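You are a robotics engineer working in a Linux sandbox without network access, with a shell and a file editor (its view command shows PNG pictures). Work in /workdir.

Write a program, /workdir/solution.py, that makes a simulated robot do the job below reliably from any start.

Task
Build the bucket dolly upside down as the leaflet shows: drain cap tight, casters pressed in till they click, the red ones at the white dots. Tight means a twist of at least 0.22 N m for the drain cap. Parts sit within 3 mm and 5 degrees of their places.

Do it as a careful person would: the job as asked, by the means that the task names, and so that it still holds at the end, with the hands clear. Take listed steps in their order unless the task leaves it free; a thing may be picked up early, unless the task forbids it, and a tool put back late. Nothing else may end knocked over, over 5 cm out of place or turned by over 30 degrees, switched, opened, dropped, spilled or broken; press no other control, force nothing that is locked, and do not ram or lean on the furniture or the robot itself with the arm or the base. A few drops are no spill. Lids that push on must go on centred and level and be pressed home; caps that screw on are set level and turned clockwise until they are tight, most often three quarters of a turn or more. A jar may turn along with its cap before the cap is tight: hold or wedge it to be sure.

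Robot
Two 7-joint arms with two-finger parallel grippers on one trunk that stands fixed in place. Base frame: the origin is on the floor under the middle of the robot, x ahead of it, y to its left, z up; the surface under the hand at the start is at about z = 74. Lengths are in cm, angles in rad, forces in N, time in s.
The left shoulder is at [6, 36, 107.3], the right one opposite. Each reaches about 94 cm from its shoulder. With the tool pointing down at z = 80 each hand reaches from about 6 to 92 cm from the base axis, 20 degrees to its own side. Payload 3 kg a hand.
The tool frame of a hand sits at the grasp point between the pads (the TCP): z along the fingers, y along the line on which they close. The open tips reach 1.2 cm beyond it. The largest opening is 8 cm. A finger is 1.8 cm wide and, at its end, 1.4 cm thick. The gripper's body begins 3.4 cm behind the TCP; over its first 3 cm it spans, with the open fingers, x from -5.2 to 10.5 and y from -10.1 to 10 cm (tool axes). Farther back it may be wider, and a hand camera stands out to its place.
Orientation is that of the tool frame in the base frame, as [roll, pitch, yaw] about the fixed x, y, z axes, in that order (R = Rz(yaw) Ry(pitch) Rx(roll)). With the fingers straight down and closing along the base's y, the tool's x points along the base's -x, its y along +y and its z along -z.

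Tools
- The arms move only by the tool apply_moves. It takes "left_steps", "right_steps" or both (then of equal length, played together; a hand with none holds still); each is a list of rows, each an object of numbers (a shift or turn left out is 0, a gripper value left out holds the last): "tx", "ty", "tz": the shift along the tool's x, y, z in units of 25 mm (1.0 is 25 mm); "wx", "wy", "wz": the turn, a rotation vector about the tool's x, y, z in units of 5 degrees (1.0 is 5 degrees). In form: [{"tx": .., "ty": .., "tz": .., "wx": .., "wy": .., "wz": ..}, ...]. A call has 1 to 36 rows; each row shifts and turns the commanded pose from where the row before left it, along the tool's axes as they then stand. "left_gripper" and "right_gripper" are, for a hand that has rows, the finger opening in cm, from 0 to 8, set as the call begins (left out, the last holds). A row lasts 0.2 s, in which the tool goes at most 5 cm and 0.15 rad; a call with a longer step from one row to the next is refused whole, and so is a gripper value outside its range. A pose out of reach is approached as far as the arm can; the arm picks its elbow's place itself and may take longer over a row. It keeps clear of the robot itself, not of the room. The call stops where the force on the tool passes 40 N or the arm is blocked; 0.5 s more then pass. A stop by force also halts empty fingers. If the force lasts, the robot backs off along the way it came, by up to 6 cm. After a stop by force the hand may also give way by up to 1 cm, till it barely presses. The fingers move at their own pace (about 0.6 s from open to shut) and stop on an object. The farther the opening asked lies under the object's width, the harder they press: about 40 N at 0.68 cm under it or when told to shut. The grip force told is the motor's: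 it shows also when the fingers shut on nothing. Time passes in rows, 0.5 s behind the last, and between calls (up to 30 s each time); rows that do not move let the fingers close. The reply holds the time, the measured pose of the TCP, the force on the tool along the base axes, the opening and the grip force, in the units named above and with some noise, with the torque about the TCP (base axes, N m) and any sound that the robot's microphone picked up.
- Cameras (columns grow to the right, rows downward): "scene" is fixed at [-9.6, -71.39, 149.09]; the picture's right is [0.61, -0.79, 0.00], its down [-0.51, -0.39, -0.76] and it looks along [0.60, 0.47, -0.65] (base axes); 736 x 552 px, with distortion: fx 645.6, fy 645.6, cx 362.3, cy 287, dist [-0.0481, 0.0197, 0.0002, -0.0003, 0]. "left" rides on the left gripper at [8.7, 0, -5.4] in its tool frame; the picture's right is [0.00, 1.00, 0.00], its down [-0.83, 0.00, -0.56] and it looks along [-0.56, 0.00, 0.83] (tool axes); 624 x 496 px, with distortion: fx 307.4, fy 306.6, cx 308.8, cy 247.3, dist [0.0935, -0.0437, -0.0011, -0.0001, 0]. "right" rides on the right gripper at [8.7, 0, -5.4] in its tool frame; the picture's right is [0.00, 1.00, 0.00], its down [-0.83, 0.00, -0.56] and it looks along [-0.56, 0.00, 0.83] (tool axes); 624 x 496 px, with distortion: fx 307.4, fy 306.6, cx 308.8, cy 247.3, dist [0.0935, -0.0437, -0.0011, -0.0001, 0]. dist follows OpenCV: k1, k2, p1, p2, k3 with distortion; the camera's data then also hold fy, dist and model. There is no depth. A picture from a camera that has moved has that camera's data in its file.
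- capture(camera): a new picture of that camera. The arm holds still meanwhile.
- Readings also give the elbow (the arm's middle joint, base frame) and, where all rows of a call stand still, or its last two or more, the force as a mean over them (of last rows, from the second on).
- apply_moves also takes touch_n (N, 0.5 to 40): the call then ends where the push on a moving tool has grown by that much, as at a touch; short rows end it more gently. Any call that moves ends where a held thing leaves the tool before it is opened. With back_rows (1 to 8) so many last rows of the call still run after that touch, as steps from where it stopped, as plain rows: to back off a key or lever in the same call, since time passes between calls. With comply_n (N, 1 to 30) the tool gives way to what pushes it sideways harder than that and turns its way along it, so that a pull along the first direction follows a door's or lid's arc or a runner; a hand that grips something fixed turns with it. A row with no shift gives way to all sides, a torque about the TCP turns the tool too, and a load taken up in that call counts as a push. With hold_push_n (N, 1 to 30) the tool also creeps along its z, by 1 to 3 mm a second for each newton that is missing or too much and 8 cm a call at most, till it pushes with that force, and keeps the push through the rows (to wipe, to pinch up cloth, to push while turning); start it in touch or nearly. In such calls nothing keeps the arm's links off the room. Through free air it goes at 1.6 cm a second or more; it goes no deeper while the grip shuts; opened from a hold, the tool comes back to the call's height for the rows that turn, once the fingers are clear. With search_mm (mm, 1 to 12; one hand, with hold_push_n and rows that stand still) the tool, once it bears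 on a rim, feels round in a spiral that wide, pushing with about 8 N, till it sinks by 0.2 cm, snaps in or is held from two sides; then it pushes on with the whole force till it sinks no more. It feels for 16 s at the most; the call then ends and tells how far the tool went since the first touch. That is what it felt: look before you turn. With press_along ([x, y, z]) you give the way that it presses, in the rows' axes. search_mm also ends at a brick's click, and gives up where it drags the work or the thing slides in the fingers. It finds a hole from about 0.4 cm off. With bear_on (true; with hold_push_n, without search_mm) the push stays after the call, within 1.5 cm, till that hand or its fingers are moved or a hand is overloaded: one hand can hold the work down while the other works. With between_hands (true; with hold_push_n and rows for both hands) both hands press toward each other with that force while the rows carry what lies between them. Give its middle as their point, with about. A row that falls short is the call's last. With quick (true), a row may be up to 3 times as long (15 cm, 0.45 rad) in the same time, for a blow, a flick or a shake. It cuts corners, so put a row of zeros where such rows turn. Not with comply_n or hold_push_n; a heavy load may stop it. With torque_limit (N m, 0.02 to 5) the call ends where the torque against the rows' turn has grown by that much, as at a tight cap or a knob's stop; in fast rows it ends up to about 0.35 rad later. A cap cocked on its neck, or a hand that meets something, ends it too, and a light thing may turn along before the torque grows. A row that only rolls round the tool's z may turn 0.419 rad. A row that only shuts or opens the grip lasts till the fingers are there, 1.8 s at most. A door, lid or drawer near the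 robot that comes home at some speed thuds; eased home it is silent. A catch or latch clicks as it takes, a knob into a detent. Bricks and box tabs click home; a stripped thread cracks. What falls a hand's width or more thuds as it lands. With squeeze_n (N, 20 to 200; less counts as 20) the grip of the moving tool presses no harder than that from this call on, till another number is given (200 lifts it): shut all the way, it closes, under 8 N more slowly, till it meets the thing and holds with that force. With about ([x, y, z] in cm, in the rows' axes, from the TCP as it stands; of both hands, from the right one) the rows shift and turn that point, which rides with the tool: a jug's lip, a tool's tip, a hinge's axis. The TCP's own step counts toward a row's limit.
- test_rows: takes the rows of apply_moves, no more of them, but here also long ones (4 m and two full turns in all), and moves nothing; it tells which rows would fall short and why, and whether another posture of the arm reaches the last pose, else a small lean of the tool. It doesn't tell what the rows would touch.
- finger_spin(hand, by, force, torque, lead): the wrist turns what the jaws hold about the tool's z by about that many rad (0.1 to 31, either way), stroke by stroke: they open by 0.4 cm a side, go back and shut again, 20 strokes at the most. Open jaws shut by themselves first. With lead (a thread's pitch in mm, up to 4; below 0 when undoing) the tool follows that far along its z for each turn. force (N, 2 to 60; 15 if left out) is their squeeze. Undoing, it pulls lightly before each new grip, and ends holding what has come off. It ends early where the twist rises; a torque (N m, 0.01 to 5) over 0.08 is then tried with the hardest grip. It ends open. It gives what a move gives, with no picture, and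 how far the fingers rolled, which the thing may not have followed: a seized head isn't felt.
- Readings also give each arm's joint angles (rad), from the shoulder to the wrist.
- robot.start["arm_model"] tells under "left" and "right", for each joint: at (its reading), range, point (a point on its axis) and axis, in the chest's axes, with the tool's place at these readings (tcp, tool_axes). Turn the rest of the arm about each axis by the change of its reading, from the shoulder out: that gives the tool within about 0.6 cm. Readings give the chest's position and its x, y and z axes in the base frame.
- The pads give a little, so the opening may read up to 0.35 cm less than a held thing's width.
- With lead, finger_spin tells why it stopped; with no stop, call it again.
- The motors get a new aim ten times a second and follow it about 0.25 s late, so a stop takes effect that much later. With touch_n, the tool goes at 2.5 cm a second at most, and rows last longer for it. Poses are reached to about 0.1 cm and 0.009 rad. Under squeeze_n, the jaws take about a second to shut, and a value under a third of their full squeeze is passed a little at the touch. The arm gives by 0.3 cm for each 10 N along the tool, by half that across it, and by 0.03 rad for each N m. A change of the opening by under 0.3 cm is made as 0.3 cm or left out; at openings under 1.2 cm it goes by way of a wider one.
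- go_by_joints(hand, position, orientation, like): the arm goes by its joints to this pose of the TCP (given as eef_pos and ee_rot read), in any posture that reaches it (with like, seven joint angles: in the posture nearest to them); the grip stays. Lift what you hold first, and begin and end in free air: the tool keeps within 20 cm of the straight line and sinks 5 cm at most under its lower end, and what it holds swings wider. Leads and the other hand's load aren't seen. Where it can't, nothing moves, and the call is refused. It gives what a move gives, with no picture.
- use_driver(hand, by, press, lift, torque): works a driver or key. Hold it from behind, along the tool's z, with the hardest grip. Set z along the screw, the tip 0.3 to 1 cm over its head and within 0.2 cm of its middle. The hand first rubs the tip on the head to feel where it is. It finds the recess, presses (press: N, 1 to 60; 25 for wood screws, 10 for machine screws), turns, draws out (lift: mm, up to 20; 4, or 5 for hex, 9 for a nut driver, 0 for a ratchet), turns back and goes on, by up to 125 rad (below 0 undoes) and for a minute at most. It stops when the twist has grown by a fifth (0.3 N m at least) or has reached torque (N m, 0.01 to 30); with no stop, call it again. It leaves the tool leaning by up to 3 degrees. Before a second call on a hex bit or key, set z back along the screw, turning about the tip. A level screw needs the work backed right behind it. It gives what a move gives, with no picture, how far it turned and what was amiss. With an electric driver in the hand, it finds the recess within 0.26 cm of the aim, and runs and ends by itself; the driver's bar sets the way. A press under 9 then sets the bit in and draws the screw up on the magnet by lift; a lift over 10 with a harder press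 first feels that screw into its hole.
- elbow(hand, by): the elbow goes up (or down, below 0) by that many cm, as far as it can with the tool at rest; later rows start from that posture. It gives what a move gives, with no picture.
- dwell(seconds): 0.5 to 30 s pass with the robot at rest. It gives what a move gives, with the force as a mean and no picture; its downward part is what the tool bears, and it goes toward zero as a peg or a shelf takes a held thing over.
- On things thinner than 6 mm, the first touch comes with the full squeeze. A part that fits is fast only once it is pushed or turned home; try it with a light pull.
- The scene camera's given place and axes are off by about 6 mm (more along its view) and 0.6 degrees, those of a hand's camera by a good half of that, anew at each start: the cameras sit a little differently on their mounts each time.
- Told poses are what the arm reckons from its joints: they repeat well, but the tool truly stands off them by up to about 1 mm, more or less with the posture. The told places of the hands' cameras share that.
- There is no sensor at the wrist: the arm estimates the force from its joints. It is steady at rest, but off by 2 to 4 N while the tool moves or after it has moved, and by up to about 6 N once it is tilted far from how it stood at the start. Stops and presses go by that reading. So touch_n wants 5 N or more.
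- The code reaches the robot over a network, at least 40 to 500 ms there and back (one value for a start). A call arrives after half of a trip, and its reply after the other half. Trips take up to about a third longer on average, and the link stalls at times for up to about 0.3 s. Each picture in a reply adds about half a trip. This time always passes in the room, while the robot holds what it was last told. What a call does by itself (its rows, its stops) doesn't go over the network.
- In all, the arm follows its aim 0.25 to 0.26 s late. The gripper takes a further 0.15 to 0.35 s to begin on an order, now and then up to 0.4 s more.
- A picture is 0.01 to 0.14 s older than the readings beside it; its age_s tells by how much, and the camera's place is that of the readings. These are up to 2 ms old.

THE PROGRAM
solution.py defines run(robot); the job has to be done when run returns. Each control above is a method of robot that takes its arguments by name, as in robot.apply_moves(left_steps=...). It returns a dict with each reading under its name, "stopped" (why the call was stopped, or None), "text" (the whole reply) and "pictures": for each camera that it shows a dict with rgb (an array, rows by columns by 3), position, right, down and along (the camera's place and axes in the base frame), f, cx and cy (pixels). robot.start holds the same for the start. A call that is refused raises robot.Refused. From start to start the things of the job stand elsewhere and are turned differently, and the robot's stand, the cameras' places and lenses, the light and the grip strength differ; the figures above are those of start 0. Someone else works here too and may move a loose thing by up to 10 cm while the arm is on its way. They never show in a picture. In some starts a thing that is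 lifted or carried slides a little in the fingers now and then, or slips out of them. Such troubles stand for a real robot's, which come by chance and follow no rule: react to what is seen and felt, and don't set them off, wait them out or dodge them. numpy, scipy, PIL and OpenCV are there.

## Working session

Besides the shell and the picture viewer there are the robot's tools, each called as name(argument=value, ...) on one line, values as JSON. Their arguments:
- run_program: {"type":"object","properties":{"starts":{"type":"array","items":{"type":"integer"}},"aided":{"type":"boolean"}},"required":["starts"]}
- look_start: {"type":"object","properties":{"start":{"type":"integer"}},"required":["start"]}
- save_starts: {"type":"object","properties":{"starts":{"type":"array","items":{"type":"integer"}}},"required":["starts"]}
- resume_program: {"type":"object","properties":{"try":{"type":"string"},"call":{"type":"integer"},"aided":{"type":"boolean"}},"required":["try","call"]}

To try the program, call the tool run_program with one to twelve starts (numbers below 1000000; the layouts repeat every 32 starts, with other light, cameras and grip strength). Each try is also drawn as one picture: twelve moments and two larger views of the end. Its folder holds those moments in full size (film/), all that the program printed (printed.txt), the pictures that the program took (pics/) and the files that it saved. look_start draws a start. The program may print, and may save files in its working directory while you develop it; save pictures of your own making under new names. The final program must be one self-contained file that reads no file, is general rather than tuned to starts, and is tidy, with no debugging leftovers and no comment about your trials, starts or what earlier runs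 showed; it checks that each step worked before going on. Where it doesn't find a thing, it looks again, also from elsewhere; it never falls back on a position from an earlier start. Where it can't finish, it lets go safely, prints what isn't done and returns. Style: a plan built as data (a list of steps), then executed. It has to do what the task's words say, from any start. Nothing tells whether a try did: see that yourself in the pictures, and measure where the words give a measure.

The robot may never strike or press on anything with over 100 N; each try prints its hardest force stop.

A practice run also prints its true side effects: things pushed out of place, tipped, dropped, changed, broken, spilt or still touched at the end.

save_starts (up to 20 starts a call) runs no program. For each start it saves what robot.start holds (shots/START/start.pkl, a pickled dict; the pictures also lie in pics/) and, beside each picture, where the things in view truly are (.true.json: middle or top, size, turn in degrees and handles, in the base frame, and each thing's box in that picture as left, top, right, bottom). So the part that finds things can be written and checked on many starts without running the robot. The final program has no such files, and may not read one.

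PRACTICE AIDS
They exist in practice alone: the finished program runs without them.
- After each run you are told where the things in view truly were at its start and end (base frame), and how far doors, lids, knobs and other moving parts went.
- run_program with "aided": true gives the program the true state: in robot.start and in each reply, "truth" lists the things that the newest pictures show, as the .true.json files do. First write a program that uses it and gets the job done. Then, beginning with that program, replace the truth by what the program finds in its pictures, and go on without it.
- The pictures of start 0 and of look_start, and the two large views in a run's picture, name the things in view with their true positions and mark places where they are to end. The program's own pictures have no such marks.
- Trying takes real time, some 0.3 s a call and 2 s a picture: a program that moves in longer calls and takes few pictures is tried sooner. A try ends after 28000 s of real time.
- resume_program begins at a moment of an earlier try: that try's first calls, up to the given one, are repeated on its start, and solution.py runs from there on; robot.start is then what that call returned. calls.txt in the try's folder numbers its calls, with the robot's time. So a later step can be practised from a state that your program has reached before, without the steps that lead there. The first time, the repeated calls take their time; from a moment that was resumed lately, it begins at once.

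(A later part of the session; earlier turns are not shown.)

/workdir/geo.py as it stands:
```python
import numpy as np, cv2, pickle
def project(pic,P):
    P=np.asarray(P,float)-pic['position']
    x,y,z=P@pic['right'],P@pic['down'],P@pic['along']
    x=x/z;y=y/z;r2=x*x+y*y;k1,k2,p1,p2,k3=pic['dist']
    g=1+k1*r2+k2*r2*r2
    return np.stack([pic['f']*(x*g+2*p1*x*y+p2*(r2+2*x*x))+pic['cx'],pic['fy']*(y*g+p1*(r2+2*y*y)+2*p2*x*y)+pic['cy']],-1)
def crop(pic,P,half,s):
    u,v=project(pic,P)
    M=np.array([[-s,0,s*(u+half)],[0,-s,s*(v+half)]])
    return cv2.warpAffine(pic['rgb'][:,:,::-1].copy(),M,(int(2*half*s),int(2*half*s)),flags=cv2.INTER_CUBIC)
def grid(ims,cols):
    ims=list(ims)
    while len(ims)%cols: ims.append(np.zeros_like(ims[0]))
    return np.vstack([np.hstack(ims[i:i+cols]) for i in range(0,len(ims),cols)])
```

run_program(starts=[0,1,2,3,4,5,6,7,8,9,10,11], aided=true)

```text
start 0: the program ran to its end; ended at 23 s after 16 calls; force stops 0; side effects: none; picture: runs/005_start0/film.png
truly, at the start (base frame, cm): rubber bumper middle [64.4, -59.9, 74.8], turned 141.0 degrees; caster sleeve middle [63.2, -42.7, 75.5], turned 51.0 degrees; rubber bumper middle [52.6, -49.1, 74.8], turned 168.0 degrees; caster sleeve middle [73.4, -45.6, 75.5], turned 144.0 degrees; rubber bumper middle [51.7, -40.8, 74.8], turned -10.0 degrees; caster sleeve middle [43.5, -42.9, 75.5], turned -46.0 degrees; rubber bumper middle [44.9, -61.7, 74.8], turned -59.0 degrees; caster sleeve middle [39.9, -27.3, 75.5], turned 163.0 degrees; rubber bumper middle [55.0, -61.4, 74.8], turned -62.0 degrees; caster sleeve middle [69.1, -41.0, 75.5], turned 92.0 degrees; drain strainer middle [59.2, -49.3, 75.2], turned 113.0 degrees; drain gasket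 middle [86.5, -53.2, 74.4], turned -100.0 degrees; plain caster middle [42.5, 18.0, 75.5], turned 151.0 degrees; plain caster middle [45.5, 33.2, 75.5], turned -65.0 degrees; braked caster middle [54.0, 14.9, 78.8], turned -90.0 degrees; braked caster middle [71.1, 21.8, 78.8], turned 140.0 degrees
truly, at the end (base frame, cm): rubber bumper middle [64.4, -59.9, 74.8], turned 141.0 degrees; caster sleeve middle [63.2, -42.7, 75.5], turned 51.0 degrees; rubber bumper middle [52.6, -49.1, 74.8], turned 168.0 degrees; caster sleeve middle [73.4, -45.6, 75.5], turned 144.0 degrees; rubber bumper middle [51.7, -40.8, 74.8], turned -10.0 degrees; caster sleeve middle [43.5, -42.9, 75.5], turned -46.0 degrees; rubber bumper middle [44.9, -61.7, 74.8], turned -59.0 degrees; caster sleeve middle [39.9, -27.3, 75.5], turned 163.0 degrees; rubber bumper middle [55.0, -61.4, 74.8], turned -62.0 degrees; caster sleeve middle [69.1, -41.0, 75.5], turned 92.0 degrees; drain strainer middle [59.2, -49.3, 75.2], turned 113.0 degrees; drain gasket middle [86.5, -53.2, 74.4], turned -100.0 degrees; plain caster middle [42.5, 18.0, 75.5], turned 151.0 degrees; plain caster middle [45.5, 33.2, 75.5], turned -65.0 degrees; braked caster middle [54.0, 14.9, 78.8], turned -90.0 degrees; braked caster middle [71.1, 21.8, 78.8], turned 140.0 degrees

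start 1: the program ran to its end; ended at 21 s after 16 calls; force stops 0; side effects: none; picture: runs/005_start1/film.png
truly, at the start (base frame, cm): rubber bumper middle [48.7, -48.4, 74.8], turned -53.0 degrees; caster sleeve middle [64.3, -35.1, 75.5], turned 137.0 degrees; rubber bumper middle [47.7, -28.0, 74.8], turned -11.0 degrees; caster sleeve middle [51.5, -19.5, 75.8], turned -90.0 degrees; rubber bumper middle [60.7, -27.3, 74.8], turned -73.0 degrees; caster sleeve middle [44.1, -37.7, 75.5], turned 158.0 degrees; rubber bumper middle [77.7, -33.3, 74.8], turned -178.0 degrees; caster sleeve middle [53.9, -29.8, 75.5], turned 98.0 degrees; rubber bumper middle [69.0, -27.3, 74.8], turned 93.0 degrees; caster sleeve middle [55.4, -38.3, 75.5], turned -2.0 degrees; drain strainer middle [79.6, 4.4, 75.2], turned 133.0 degrees; drain gasket middle [84.3, -21.9, 74.4], turned -152.0 degrees; plain caster middle [49.0, 39.2, 78.8], turned -90.0 degrees; plain caster middle [59.7, 50.9, 75.5], turned -155.0 degrees; braked caster middle [54.0, 29.9, 78.8], turned -90.0 degrees; braked caster middle [84.0, 34.8, 75.5], turned 97.0 degrees
truly, at the end (base frame, cm): rubber bumper middle [48.7, -48.4, 74.8], turned -53.0 degrees; caster sleeve middle [64.3, -35.1, 75.5], turned 137.0 degrees; rubber bumper middle [47.7, -28.0, 74.8], turned -11.0 degrees; caster sleeve middle [51.5, -19.5, 75.8], turned -90.0 degrees; rubber bumper middle [60.7, -27.3, 74.8], turned -73.0 degrees; caster sleeve middle [44.1, -37.7, 75.5], turned 158.0 degrees; rubber bumper middle [77.7, -33.3, 74.8], turned -178.0 degrees; caster sleeve middle [53.9, -29.8, 75.5], turned 98.0 degrees; rubber bumper middle [69.0, -27.3, 74.8], turned 93.0 degrees; caster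 sleeve middle [55.4, -38.3, 75.5], turned -2.0 degrees; drain strainer middle [79.6, 4.4, 75.2], turned 133.0 degrees; drain gasket middle [84.3, -21.9, 74.4], turned -152.0 degrees; plain caster middle [49.0, 39.2, 78.8], turned -90.0 degrees; plain caster middle [59.7, 50.9, 75.5], turned -155.0 degrees; braked caster middle [54.0, 29.9, 78.8], turned -90.0 degrees; braked caster middle [84.0, 34.8, 75.5], turned 97.0 degrees

start 2: the program ran to its end; ended at 27 s after 16 calls; force stops 0; side effects: none; picture: runs/005_start2/film.png
truly, at the start (base frame, cm): rubber bumper middle [50.3, -41.0, 74.8], turned 49.0 degrees; caster sleeve middle [52.3, -25.8, 75.5], turned 85.0 degrees; rubber bumper middle [52.2, -54.4, 74.8], turned -65.0 degrees; caster sleeve middle [47.4, -30.5, 75.5], turned 95.0 degrees; rubber bumper middle [69.6, -51.3, 74.8], turned 0.0 degrees; caster sleeve middle [57.7, -38.2, 75.5], turned 147.0 degrees; rubber bumper middle [61.4, -47.9, 74.8], turned -25.0 degrees; caster sleeve middle [59.8, -56.5, 75.5], turned -57.0 degrees; rubber bumper middle [69.4, -37.8, 74.8], turned 1.0 degrees; caster sleeve middle [78.9, -34.2, 75.5], turned 102.0 degrees; drain strainer middle [85.7, -26.1, 75.2], turned -177.0 degrees; drain gasket middle [90.6, -28.9, 74.4], turned 104.0 degrees; plain caster middle [47.2, 28.4, 75.5], turned 180.0 degrees; plain caster middle [64.0, 29.2, 78.8], turned -90.0 degrees; braked caster middle [51.2, 14.0, 76.8], turned 8.0 degrees; braked caster middle [70.6, 33.4, 78.3], turned -73.0 degrees
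truly, at the end (base frame, cm): rubber bumper middle [50.3, -41.0, 74.8], turned 49.0 degrees; caster sleeve middle [52.3, -25.8, 75.5], turned 85.0 degrees; rubber bumper middle [52.2, -54.4, 74.8], turned -65.0 degrees; caster sleeve middle [47.4, -30.5, 75.5], turned 95.0 degrees; rubber bumper middle [69.6, -51.3, 74.8], turned 0.0 degrees; caster sleeve middle [57.7, -38.2, 75.5], turned 147.0 degrees; rubber bumper middle [61.4, -47.9, 74.8], turned -25.0 degrees; caster sleeve middle [59.8, -56.5, 75.5], turned -57.0 degrees; rubber bumper middle [69.4, -37.8, 74.8], turned 1.0 degrees; caster sleeve middle [78.9, -34.2, 75.5], turned 102.0 degrees; drain strainer middle [85.7, -26.1, 75.2], turned -177.0 degrees; drain gasket middle [90.6, -28.9, 74.4], turned 104.0 degrees; plain caster middle [47.2, 28.4, 75.5], turned 180.0 degrees; plain caster middle [64.0, 29.2, 78.8], turned -90.0 degrees; braked caster middle [51.2, 14.0, 76.8], turned 8.0 degrees; braked caster middle [70.6, 33.4, 78.3], turned -73.0 degrees

start 3: the program ran to its end; ended at 21 s after 16 calls; force stops 0; side effects: none; picture: runs/005_start3/film.png
truly, at the start (base frame, cm): rubber bumper middle [52.5, -50.0, 74.8], turned 122.0 degrees; caster sleeve middle [55.0, -29.8, 75.5], turned 88.0 degrees; rubber bumper middle [40.6, -34.8, 74.8], turned -79.0 degrees; caster sleeve middle [36.4, -49.7, 75.5], turned 118.0 degrees; rubber bumper middle [65.1, -48.8, 74.8], turned 168.0 degrees; caster sleeve middle [60.8, -40.3, 75.5], turned 77.0 degrees; rubber bumper middle [68.2, -32.4, 74.8], turned 166.0 degrees; caster sleeve middle [44.8, -45.8, 75.5], turned -131.0 degrees; rubber bumper middle [52.6, -36.5, 74.8], turned 69.0 degrees; caster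 sleeve middle [47.9, -29.9, 75.5], turned -76.0 degrees; drain strainer middle [77.4, -20.4, 75.2], turned -5.0 degrees; drain gasket middle [83.2, -23.7, 74.4], turned -88.0 degrees; braked caster middle [49.0, 24.9, 78.8], turned -90.0 degrees; braked caster middle [67.2, 42.0, 75.5], turned -100.0 degrees; plain caster middle [59.0, 25.2, 78.8], turned -90.0 degrees; drain cap middle [78.3, -38.4, 75.9], turned 156.0 degrees
truly, at the end (base frame, cm): rubber bumper middle [52.5, -50.0, 74.8], turned 122.0 degrees; caster sleeve middle [55.0, -29.8, 75.5], turned 88.0 degrees; rubber bumper middle [40.6, -34.8, 74.8], turned -79.0 degrees; caster sleeve middle [36.4, -49.7, 75.5], turned 118.0 degrees; rubber bumper middle [65.1, -48.8, 74.8], turned 168.0 degrees; caster sleeve middle [60.8, -40.3, 75.5], turned 77.0 degrees; rubber bumper middle [68.2, -32.4, 74.8], turned 166.0 degrees; caster sleeve middle [44.8, -45.8, 75.5], turned -131.0 degrees; rubber bumper middle [52.6, -36.5, 74.8], turned 69.0 degrees; caster sleeve middle [47.9, -29.9, 75.5], turned -76.0 degrees; drain strainer middle [77.4, -20.4, 75.2], turned -5.0 degrees; drain gasket middle [83.2, -23.7, 74.4], turned -88.0 degrees; plain caster middle [34.7, 16.5, 75.5], turned 32.0 degrees; plain caster middle [42.2, 43.4, 75.5], turned 120.0 degrees; braked caster middle [49.0, 24.9, 78.8], turned -90.0 degrees; braked caster middle [67.2, 42.0, 75.5], turned -100.0 degrees

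start 4: the program ran to its end; ended at 20 s after 16 calls; force stops 0; side effects: none; picture: runs/005_start4/film.png
truly, at the start (base frame, cm): rubber bumper middle [51.3, -54.2, 74.8], turned 100.0 degrees; caster sleeve middle [37.9, -31.4, 75.5], turned 44.0 degrees; rubber bumper middle [38.2, -37.9, 74.8], turned -7.0 degrees; caster sleeve middle [68.3, -20.7, 75.5], turned 18.0 degrees; rubber bumper middle [52.0, -34.8, 74.8], turned 33.0 degrees; caster sleeve middle [60.7, -41.7, 75.5], turned -108.0 degrees; rubber bumper middle [42.1, -51.8, 74.8], turned 75.0 degrees; caster sleeve middle [74.1, -44.4, 75.5], turned 148.0 degrees; rubber bumper middle [74.5, -32.1, 74.8], turned 39.0 degrees; caster sleeve middle [76.3, -24.9, 75.5], turned 107.0 degrees; drain strainer middle [46.3, -43.4, 75.2], turned 106.0 degrees; drain gasket middle [61.1, -32.9, 74.4], turned 77.0 degrees; plain caster middle [37.2, 36.6, 75.5], turned 137.0 degrees; plain caster middle [50.7, 44.0, 75.5], turned 80.0 degrees; braked caster middle [49.0, 24.9, 78.8], turned -90.0 degrees; braked caster middle [55.6, 49.4, 75.5], turned 102.0 degrees
truly, at the end (base frame, cm): rubber bumper middle [51.3, -54.2, 74.8], turned 100.0 degrees; caster sleeve middle [37.9, -31.4, 75.5], turned 44.0 degrees; rubber bumper middle [38.2, -37.9, 74.8], turned -7.0 degrees; caster sleeve middle [68.3, -20.7, 75.5], turned 18.0 degrees; rubber bumper middle [52.0, -34.8, 74.8], turned 33.0 degrees; caster sleeve middle [60.7, -41.7, 75.5], turned -108.0 degrees; rubber bumper middle [42.1, -51.8, 74.8], turned 75.0 degrees; caster sleeve middle [74.1, -44.4, 75.5], turned 148.0 degrees; rubber bumper middle [74.5, -32.1, 74.8], turned 39.0 degrees; caster sleeve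 middle [76.3, -24.9, 75.5], turned 107.0 degrees; drain strainer middle [46.3, -43.4, 75.2], turned 106.0 degrees; drain gasket middle [61.1, -32.9, 74.4], turned 77.0 degrees; plain caster middle [37.2, 36.6, 75.5], turned 137.0 degrees; plain caster middle [50.7, 44.0, 75.5], turned 80.0 degrees; braked caster middle [49.0, 24.9, 78.8], turned -90.0 degrees; braked caster middle [55.6, 49.4, 75.5], turned 102.0 degrees

start 5: the program ran to its end; ended at 19 s after 16 calls; force stops 0; side effects: none; picture: runs/005_start5/film.png
truly, at the start (base frame, cm): rubber bumper middle [50.8, -52.7, 74.8], turned 7.0 degrees; caster sleeve middle [58.9, -40.2, 75.5], turned -166.0 degrees; rubber bumper middle [72.2, -60.8, 74.8], turned -146.0 degrees; caster sleeve middle [51.4, -45.9, 75.5], turned 11.0 degrees; rubber bumper middle [84.1, -34.3, 74.8], turned -134.0 degrees; caster sleeve middle [80.9, -25.4, 75.5], turned -24.0 degrees; rubber bumper middle [67.2, -50.0, 74.8], turned -178.0 degrees; caster sleeve middle [54.0, -63.5, 75.5], turned -36.0 degrees; rubber bumper middle [67.6, -41.6, 74.8], turned -89.0 degrees; caster sleeve middle [51.3, -30.9, 75.5], turned 11.0 degrees; drain strainer middle [81.1, -13.1, 75.2], turned -67.0 degrees; drain gasket middle [61.4, -58.9, 74.4], turned 44.0 degrees; plain caster middle [41.9, 32.9, 75.5], turned -89.0 degrees; plain caster middle [59.0, 24.2, 78.8], turned -90.0 degrees; braked caster middle [54.2, 7.9, 75.5], turned 46.0 degrees; braked caster middle [69.0, 23.9, 78.8], turned -90.0 degrees
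truly, at the end (base frame, cm): rubber bumper middle [50.8, -52.7, 74.8], turned 7.0 degrees; caster sleeve middle [58.9, -40.2, 75.5], turned -166.0 degrees; rubber bumper middle [72.2, -60.8, 74.8], turned -146.0 degrees; caster sleeve middle [51.4, -45.9, 75.5], turned 11.0 degrees; rubber bumper middle [84.1, -34.3, 74.8], turned -134.0 degrees; caster sleeve middle [80.9, -25.4, 75.5], turned -24.0 degrees; rubber bumper middle [67.2, -50.0, 74.8], turned -178.0 degrees; caster sleeve middle [54.0, -63.5, 75.5], turned -36.0 degrees; rubber bumper middle [67.6, -41.6, 74.8], turned -89.0 degrees; caster sleeve middle [51.3, -30.9, 75.5], turned 11.0 degrees; drain strainer middle [81.1, -13.1, 75.2], turned -67.0 degrees; drain gasket middle [61.4, -58.9, 74.4], turned 44.0 degrees; plain caster middle [41.9, 32.9, 75.5], turned -89.0 degrees; plain caster middle [59.0, 24.2, 78.8], turned -90.0 degrees; braked caster middle [54.2, 7.9, 75.5], turned 46.0 degrees; braked caster middle [69.0, 23.9, 78.8], turned -90.0 degrees

start 6: the program ran to its end; ended at 18 s after 16 calls; force stops 0; side effects: none; picture: runs/005_start6/film.png
truly, at the start (base frame, cm): rubber bumper middle [52.2, -32.9, 74.8], turned -18.0 degrees; caster sleeve middle [45.8, -38.8, 75.5], turned -165.0 degrees; rubber bumper middle [51.7, -46.3, 74.8], turned 137.0 degrees; caster sleeve middle [85.8, -28.0, 75.5], turned -123.0 degrees; rubber bumper middle [60.7, -32.1, 74.8], turned -74.0 degrees; caster sleeve middle [86.9, -19.3, 75.5], turned -128.0 degrees; rubber bumper middle [87.7, -39.1, 74.8], turned 25.0 degrees; caster sleeve middle [72.0, -48.6, 75.5], turned -177.0 degrees; rubber bumper middle [69.0, -33.3, 74.8], turned 81.0 degrees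; caster sleeve middle [86.1, -1.2, 75.5], turned 134.0 degrees; drain strainer middle [83.5, 4.7, 75.2], turned 150.0 degrees; drain gasket middle [70.1, -40.2, 74.4], turned -92.0 degrees; plain caster middle [63.4, 43.1, 77.2], turned -62.0 degrees; plain caster middle [62.4, 46.7, 75.5], turned -161.0 degrees; braked caster middle [59.0, 24.9, 78.8], turned -90.0 degrees; braked caster middle [83.6, 42.0, 75.5], turned 113.0 degrees
truly, at the end (base frame, cm): rubber bumper middle [52.2, -32.9, 74.8], turned -18.0 degrees; caster sleeve middle [45.8, -38.8, 75.5], turned -165.0 degrees; rubber bumper middle [51.7, -46.3, 74.8], turned 137.0 degrees; caster sleeve middle [85.8, -28.0, 75.5], turned -123.0 degrees; rubber bumper middle [60.7, -32.1, 74.8], turned -74.0 degrees; rubber bumper middle [87.7, -39.1, 74.8], turned 25.0 degrees; caster sleeve middle [72.0, -48.6, 75.5], turned -177.0 degrees; rubber bumper middle [69.0, -33.3, 74.8], turned 81.0 degrees; caster sleeve middle [86.1, -1.2, 75.5], turned 134.0 degrees; drain strainer middle [83.5, 4.7, 75.2], turned 150.0 degrees; drain gasket middle [70.1, -40.2, 74.4], turned -92.0 degrees; plain caster middle [63.4, 43.1, 77.2], turned -62.0 degrees; plain caster middle [62.4, 46.7, 75.5], turned -161.0 degrees; braked caster middle [59.0, 24.9, 78.8], turned -90.0 degrees; braked caster middle [83.6, 42.0, 75.5], turned 113.0 degrees; plain caster middle [69.0, 25.2, 78.8], turned -90.0 degrees

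start 7: the program ran to its end; ended at 24 s after 16 calls; force stops 0; side effects: none; picture: runs/005_start7/film.png
truly, at the start (base frame, cm): rubber bumper middle [61.3, -43.4, 74.8], turned 18.0 degrees; caster sleeve middle [44.6, -21.0, 75.5], turned 73.0 degrees; rubber bumper middle [59.0, -33.8, 74.8], turned -100.0 degrees; caster sleeve middle [74.5, -38.1, 75.5], turned 178.0 degrees; rubber bumper middle [57.3, -23.6, 74.8], turned 14.0 degrees; caster sleeve middle [46.1, -14.1, 75.5], turned -141.0 degrees; rubber bumper middle [48.4, -41.2, 74.8], turned -87.0 degrees; caster sleeve middle [85.5, -8.4, 75.5], turned -155.0 degrees; rubber bumper middle [77.6, -31.9, 74.8], turned -73.0 degrees; caster sleeve middle [84.4, -14.8, 75.5], turned -120.0 degrees; drain strainer middle [87.6, -23.1, 75.2], turned 115.0 degrees; drain gasket middle [68.8, -33.1, 74.4], turned -159.0 degrees; plain caster middle [48.1, 40.1, 75.5], turned -40.0 degrees; plain caster middle [56.2, 56.3, 75.5], turned -62.0 degrees; braked caster middle [59.0, 34.9, 78.8], turned -90.0 degrees; braked caster middle [67.6, 50.2, 76.8], turned 0.0 degrees
truly, at the end (base frame, cm): rubber bumper middle [61.3, -43.4, 74.8], turned 18.0 degrees; caster sleeve middle [44.6, -21.0, 75.5], turned 73.0 degrees; rubber bumper middle [59.0, -33.8, 74.8], turned -100.0 degrees; caster sleeve middle [74.5, -38.1, 75.5], turned 178.0 degrees; rubber bumper middle [57.3, -23.6, 74.8], turned 14.0 degrees; caster sleeve middle [46.1, -14.1, 75.5], turned -141.0 degrees; rubber bumper middle [48.4, -41.2, 74.8], turned -87.0 degrees; caster sleeve middle [85.5, -8.4, 75.5], turned -155.0 degrees; rubber bumper middle [77.6, -31.9, 74.8], turned -73.0 degrees;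 drain strainer middle [87.6, -23.1, 75.2], turned 115.0 degrees; drain gasket middle [68.8, -33.1, 74.4], turned -159.0 degrees; plain caster middle [48.1, 40.1, 75.5], turned -40.0 degrees; plain caster middle [56.2, 56.3, 75.5], turned -62.0 degrees; braked caster middle [59.0, 34.9, 78.8], turned -90.0 degrees; braked caster middle [67.6, 50.2, 76.8], turned 0.0 degrees; plain caster middle [69.0, 35.2, 78.8], turned -90.0 degrees

start 8: the program ran to its end; ended at 19 s after 16 calls; force stops 0; side effects: none; picture: runs/005_start8/film.png
truly, at the start (base frame, cm): rubber bumper middle [49.9, -36.7, 74.8], turned 89.0 degrees; caster sleeve middle [70.0, -28.8, 75.5], turned 177.0 degrees; rubber bumper middle [51.0, -48.1, 74.8], turned 175.0 degrees; caster sleeve middle [83.8, -16.6, 75.5], turned -119.0 degrees; rubber bumper middle [66.6, -35.5, 74.8], turned 10.0 degrees; caster sleeve middle [51.5, -28.0, 75.5], turned -153.0 degrees; rubber bumper middle [73.2, -46.3, 74.8], turned 156.0 degrees; caster sleeve middle [83.1, -24.9, 75.5], turned -62.0 degrees; rubber bumper middle [92.4, -27.3, 74.8], turned 94.0 degrees; caster sleeve middle [43.2, -3.3, 75.5], turned -25.0 degrees; drain strainer middle [87.6, -35.3, 75.2], turned 104.0 degrees; drain gasket middle [64.8, -46.7, 74.4], turned 89.0 degrees; plain caster middle [45.7, 43.2, 75.5], turned -125.0 degrees; plain caster middle [55.9, 49.9, 75.5], turned 158.0 degrees; braked caster middle [52.4, 21.6, 75.5], turned 98.0 degrees; braked caster middle [77.8, 50.1, 75.5], turned 39.0 degrees
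truly, at the end (base frame, cm): rubber bumper middle [49.9, -36.7, 74.8], turned 89.0 degrees; caster sleeve middle [70.0, -28.8, 75.5], turned 177.0 degrees; rubber bumper middle [51.0, -48.1, 74.8], turned 175.0 degrees; caster sleeve middle [83.8, -16.6, 75.5], turned -119.0 degrees; rubber bumper middle [66.6, -35.5, 74.8], turned 10.0 degrees; caster sleeve middle [51.5, -28.0, 75.5], turned -153.0 degrees; rubber bumper middle [73.2, -46.3, 74.8], turned 156.0 degrees; caster sleeve middle [83.1, -24.9, 75.5], turned -62.0 degrees; rubber bumper middle [92.4, -27.3, 74.8], turned 94.0 degrees; caster sleeve middle [43.2, -3.3, 75.5], turned -25.0 degrees; drain strainer middle [87.6, -35.3, 75.2], turned 104.0 degrees; drain gasket middle [64.8, -46.7, 74.4], turned 89.0 degrees; plain caster middle [45.7, 43.2, 75.5], turned -125.0 degrees; plain caster middle [55.9, 49.9, 75.5], turned 158.0 degrees; braked caster middle [52.4, 21.6, 75.5], turned 98.0 degrees; braked caster middle [77.8, 50.1, 75.5], turned 39.0 degrees

start 9: the program ran to its end; ended at 20 s after 16 calls; force stops 0; side effects: none; picture: runs/005_start9/film.png
truly, at the start (base frame, cm): rubber bumper middle [44.6, -38.0, 74.8], turned -173.0 degrees; caster sleeve middle [39.7, -17.3, 75.5], turned 84.0 degrees; rubber bumper middle [47.3, -51.7, 74.8], turned 179.0 degrees; caster sleeve middle [83.6, -36.7, 75.5], turned 79.0 degrees; rubber bumper middle [70.8, -50.6, 74.8], turned -39.0 degrees; caster sleeve middle [57.2, -56.1, 75.5], turned 11.0 degrees; rubber bumper middle [61.1, -47.9, 74.8], turned -84.0 degrees; caster sleeve middle [57.5, -41.5, 75.5], turned 31.0 degrees; rubber bumper middle [64.0, -38.0, 74.8], turned -90.0 degrees; caster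 sleeve middle [78.9, -15.0, 75.5], turned -67.0 degrees; drain strainer middle [82.7, -41.6, 75.2], turned 76.0 degrees; drain gasket middle [79.7, -22.9, 74.4], turned 168.0 degrees; plain caster middle [50.4, 43.0, 75.5], turned -106.0 degrees; plain caster middle [58.9, 43.4, 75.5], turned 142.0 degrees; braked caster middle [54.0, 19.9, 78.8], turned -90.0 degrees; braked caster middle [77.4, 26.5, 75.5], turned -1.0 degrees
truly, at the end (base frame, cm): rubber bumper middle [44.6, -38.0, 74.8], turned -173.0 degrees; caster sleeve middle [39.7, -17.3, 75.5], turned 84.0 degrees; rubber bumper middle [47.3, -51.7, 74.8], turned 179.0 degrees; caster sleeve middle [83.6, -36.7, 75.5], turned 79.0 degrees; rubber bumper middle [70.8, -50.6, 74.8], turned -39.0 degrees; caster sleeve middle [57.2, -56.1, 75.5], turned 11.0 degrees; rubber bumper middle [61.1, -47.9, 74.8], turned -84.0 degrees; caster sleeve middle [57.5, -41.5, 75.5], turned 31.0 degrees; rubber bumper middle [64.0, -38.0, 74.8], turned -90.0 degrees; caster sleeve middle [78.9, -15.0, 75.5], turned -67.0 degrees; drain strainer middle [82.7, -41.6, 75.2], turned 76.0 degrees; drain gasket middle [79.7, -22.9, 74.4], turned 168.0 degrees; plain caster middle [50.4, 43.0, 75.5], turned -106.0 degrees; plain caster middle [58.9, 43.4, 75.5], turned 142.0 degrees; braked caster middle [54.0, 19.9, 78.8], turned -90.0 degrees; braked caster middle [77.4, 26.5, 75.5], turned -1.0 degrees

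start 10: the program ran to its end; ended at 21 s after 16 calls; force stops 0; side effects: none; picture: runs/005_start10/film.png
truly, at the start (base frame, cm): rubber bumper middle [56.5, -37.7, 74.8], turned -177.0 degrees; caster sleeve middle [83.7, -32.7, 75.5], turned -66.0 degrees; rubber bumper middle [61.3, -46.3, 74.8], turned 52.0 degrees; caster sleeve middle [88.9, -12.8, 75.5], turned -168.0 degrees; rubber bumper middle [65.0, -38.0, 74.8], turned -90.0 degrees; caster sleeve middle [52.7, -48.3, 75.5], turned 141.0 degrees; rubber bumper middle [58.1, -57.9, 74.8], turned 109.0 degrees; caster sleeve middle [77.8, -59.2, 75.5], turned 162.0 degrees; rubber bumper middle [74.8, -40.1, 74.8], turned 72.0 degrees; caster sleeve middle [70.7, -53.2, 75.5], turned -145.0 degrees; drain strainer middle [92.6, -47.6, 75.2], turned 145.0 degrees; drain gasket middle [89.4, -38.4, 74.4], turned 178.0 degrees; plain caster middle [56.0, 26.7, 78.3], turned -4.0 degrees; plain caster middle [69.0, 29.2, 78.8], turned -90.0 degrees; braked caster middle [64.6, 13.1, 75.5], turned 145.0 degrees; braked caster middle [85.9, 30.3, 75.5], turned -178.0 degrees
truly, at the end (base frame, cm): rubber bumper middle [56.5, -37.7, 74.8], turned -177.0 degrees; caster sleeve middle [83.7, -32.7, 75.5], turned -66.0 degrees; rubber bumper middle [61.3, -46.3, 74.8], turned 52.0 degrees; caster sleeve middle [88.9, -12.8, 75.5], turned -168.0 degrees; rubber bumper middle [65.0, -38.0, 74.8], turned -90.0 degrees; caster sleeve middle [52.7, -48.3, 75.5], turned 141.0 degrees; rubber bumper middle [58.1, -57.9, 74.8], turned 109.0 degrees; caster sleeve middle [77.8, -59.2, 75.5], turned 162.0 degrees; rubber bumper middle [74.8, -40.1, 74.8], turned 72.0 degrees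; caster sleeve middle [70.7, -53.2, 75.5], turned -145.0 degrees; drain strainer middle [92.6, -47.6, 75.2], turned 145.0 degrees; drain gasket middle [89.4, -38.4, 74.4], turned 178.0 degrees; plain caster middle [56.0, 26.7, 78.3], turned -4.0 degrees; plain caster middle [69.0, 29.2, 78.8], turned -90.0 degrees; braked caster middle [64.6, 13.1, 75.5], turned 145.0 degrees; braked caster middle [85.9, 30.3, 75.5], turned -178.0 degrees

start 11: the program ran to its end; ended at 20 s after 16 calls; force stops 0; side effects: none; picture: runs/005_start11/film.png
truly, at the start (base frame, cm): rubber bumper middle [49.8, -33.0, 74.8], turned -178.0 degrees; caster sleeve middle [58.7, -30.9, 75.5], turned -153.0 degrees; rubber bumper middle [54.0, -42.2, 74.8], turned 67.0 degrees; caster sleeve middle [85.2, -5.4, 75.5], turned -28.0 degrees; rubber bumper middle [62.2, -53.4, 74.8], turned -95.0 degrees; caster sleeve middle [85.5, -15.5, 75.5], turned 4.0 degrees; rubber bumper middle [87.4, -42.6, 74.8], turned 127.0 degrees; caster sleeve middle [54.5, -20.7, 75.5], turned 18.0 degrees; rubber bumper middle [70.1, -29.6, 74.8], turned 169.0 degrees; caster sleeve middle [83.5, -30.5, 75.5], turned -39.0 degrees; drain strainer middle [65.6, -38.1, 75.2], turned -77.0 degrees; drain gasket middle [66.8, -41.0, 74.4], turned -113.0 degrees; plain caster middle [56.1, 46.0, 75.5], turned -148.0 degrees; plain caster middle [68.5, 34.7, 78.3], turned 147.0 degrees; braked caster middle [59.0, 24.9, 78.8], turned -90.0 degrees; braked caster middle [90.6, 34.0, 75.5], turned 168.0 degrees
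truly, at the end (base frame, cm): rubber bumper middle [49.8, -33.0, 74.8], turned -178.0 degrees; caster sleeve middle [58.7, -30.9, 75.5], turned -153.0 degrees; rubber bumper middle [54.0, -42.2, 74.8], turned 67.0 degrees; caster sleeve middle [85.2, -5.4, 75.5], turned -28.0 degrees; rubber bumper middle [62.2, -53.4, 74.8], turned -95.0 degrees; caster sleeve middle [85.5, -15.5, 75.5], turned 4.0 degrees; rubber bumper middle [87.4, -42.6, 74.8], turned 127.0 degrees; caster sleeve middle [54.5, -20.7, 75.5], turned 18.0 degrees; rubber bumper middle [70.1, -29.6, 74.8], turned 169.0 degrees; caster sleeve middle [83.5, -30.5, 75.5], turned -39.0 degrees; drain strainer middle [65.6, -38.1, 75.2], turned -77.0 degrees; drain gasket middle [66.8, -41.0, 74.4], turned -113.0 degrees; plain caster middle [56.1, 46.0, 75.5], turned -148.0 degrees; plain caster middle [68.5, 34.7, 78.3], turned 147.0 degrees; braked caster middle [59.0, 24.9, 78.8], turned -90.0 degrees; braked caster middle [90.6, 34.0, 75.5], turned 168.0 degrees
```

```bash
cd /workdir; cat >> geo.py <<'E'
def topdown(pic,x0,x1,y0,y1,z,s):
    xs=np.arange(x1,x0,-1/s);ys=np.arange(y1,y0,-1/s)
    X,Y=np.meshgrid(xs,ys,indexing='ij')
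    uv=project(pic,np.stack([X,Y,np.full_like(X,z)],-1)).astype(np.float32)
    return cv2.remap(pic['rgb'][:,:,::-1].copy(),uv[...,0],uv[...,1],cv2.INTER_CUBIC)
E
python3 -c "
from geo import *
ims=[]
for i in range(12):
    S=pickle.load(open(f'runs/005_start{i}/shots.pkl','rb'))
    L=[s['pic'] for s in S if s['hand']=='left']
    p=L[0] if i in (1,4,6,7,8) else L[3]
    im=topdown(p,32,95,0,62,75,6); cv2.putText(im,str(i),(5,25),0,.8,(0,0,255),2); ims.append(im)
cv2.imwrite('tmp/a.png',grid(ims,4))
"
```

```text
(no output)
```

View /workdir/tmp/a.png

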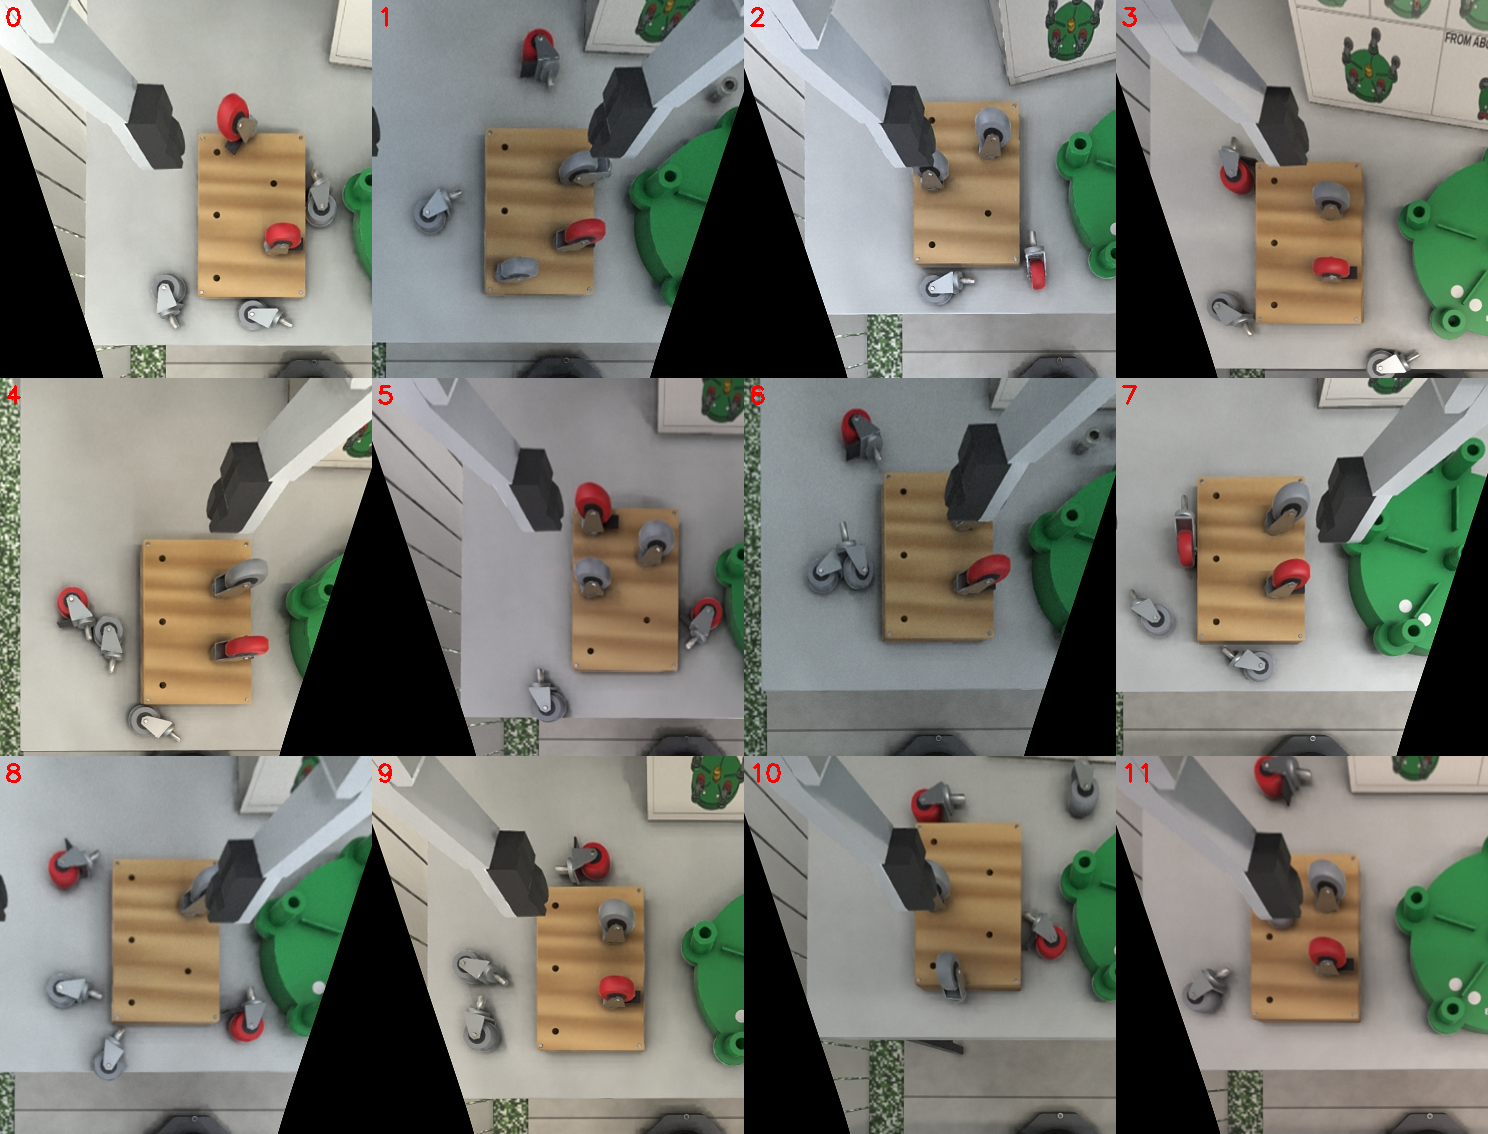

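```bash
cd /workdir; cat > tmp/c.py <<'E'
import sys; sys.path.insert(0,'.')
from geo import *
ims=[]
for i,k in[(1,0),(6,0),(5,0),(4,0)]:
    S=pickle.load(open(f'runs/005_start{i}/shots.pkl','rb'))
    L=[s['pic'] for s in S if s['hand']=='left'];Rr=[s['pic'] for s in S if s['hand']=='right']
    for p in (L[k],Rr[1]):
        im=cv2.GaussianBlur(p['rgb'].astype(np.float32),(0,0),1.0)
        lg=np.log(im+4)
        a=lg[...,0]-lg[...,1];b=lg[...,2]-(lg[...,0]+lg[...,1])/2;l=lg.mean(2)
        m=(abs(a)<.15)&(abs(b)<.2)&(l>4.3)
        ref=[np.median(x[m]) for x in(a,b,l)]
        print(i,np.round(ref,3),np.exp(ref[2]))
        ims.append(np.hstack([p['rgb'][:330,:,::-1],np.clip(np.stack([128+(b-ref[1])*900,128+(l-ref[2])*60,128+(a-ref[0])*900],-1),0,255).astype(np.uint8)[:330]])[::-1,::-1])
cv2.imwrite('tmp/a.png',cv2.resize(grid(ims,2),None,fx=.7,fy=.7,interpolation=cv2.INTER_AREA))
E
python3 tmp/c.py
```

```text
1 [-0.055  0.047  4.923] 137.42744
1 [ 0.015 -0.042  5.08 ] 160.74323
6 [-0.055  0.015  4.838] 126.25445
6 [-0.05  0.04  5.02] 151.34186
5 [ 0.019 -0.027  4.892] 133.2612
5 [-0.013 -0.011  4.958] 142.25497
4 [ 0.021 -0.091  5.135] 169.85562
4 [-0.011 -0.071  5.254] 191.34706
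```

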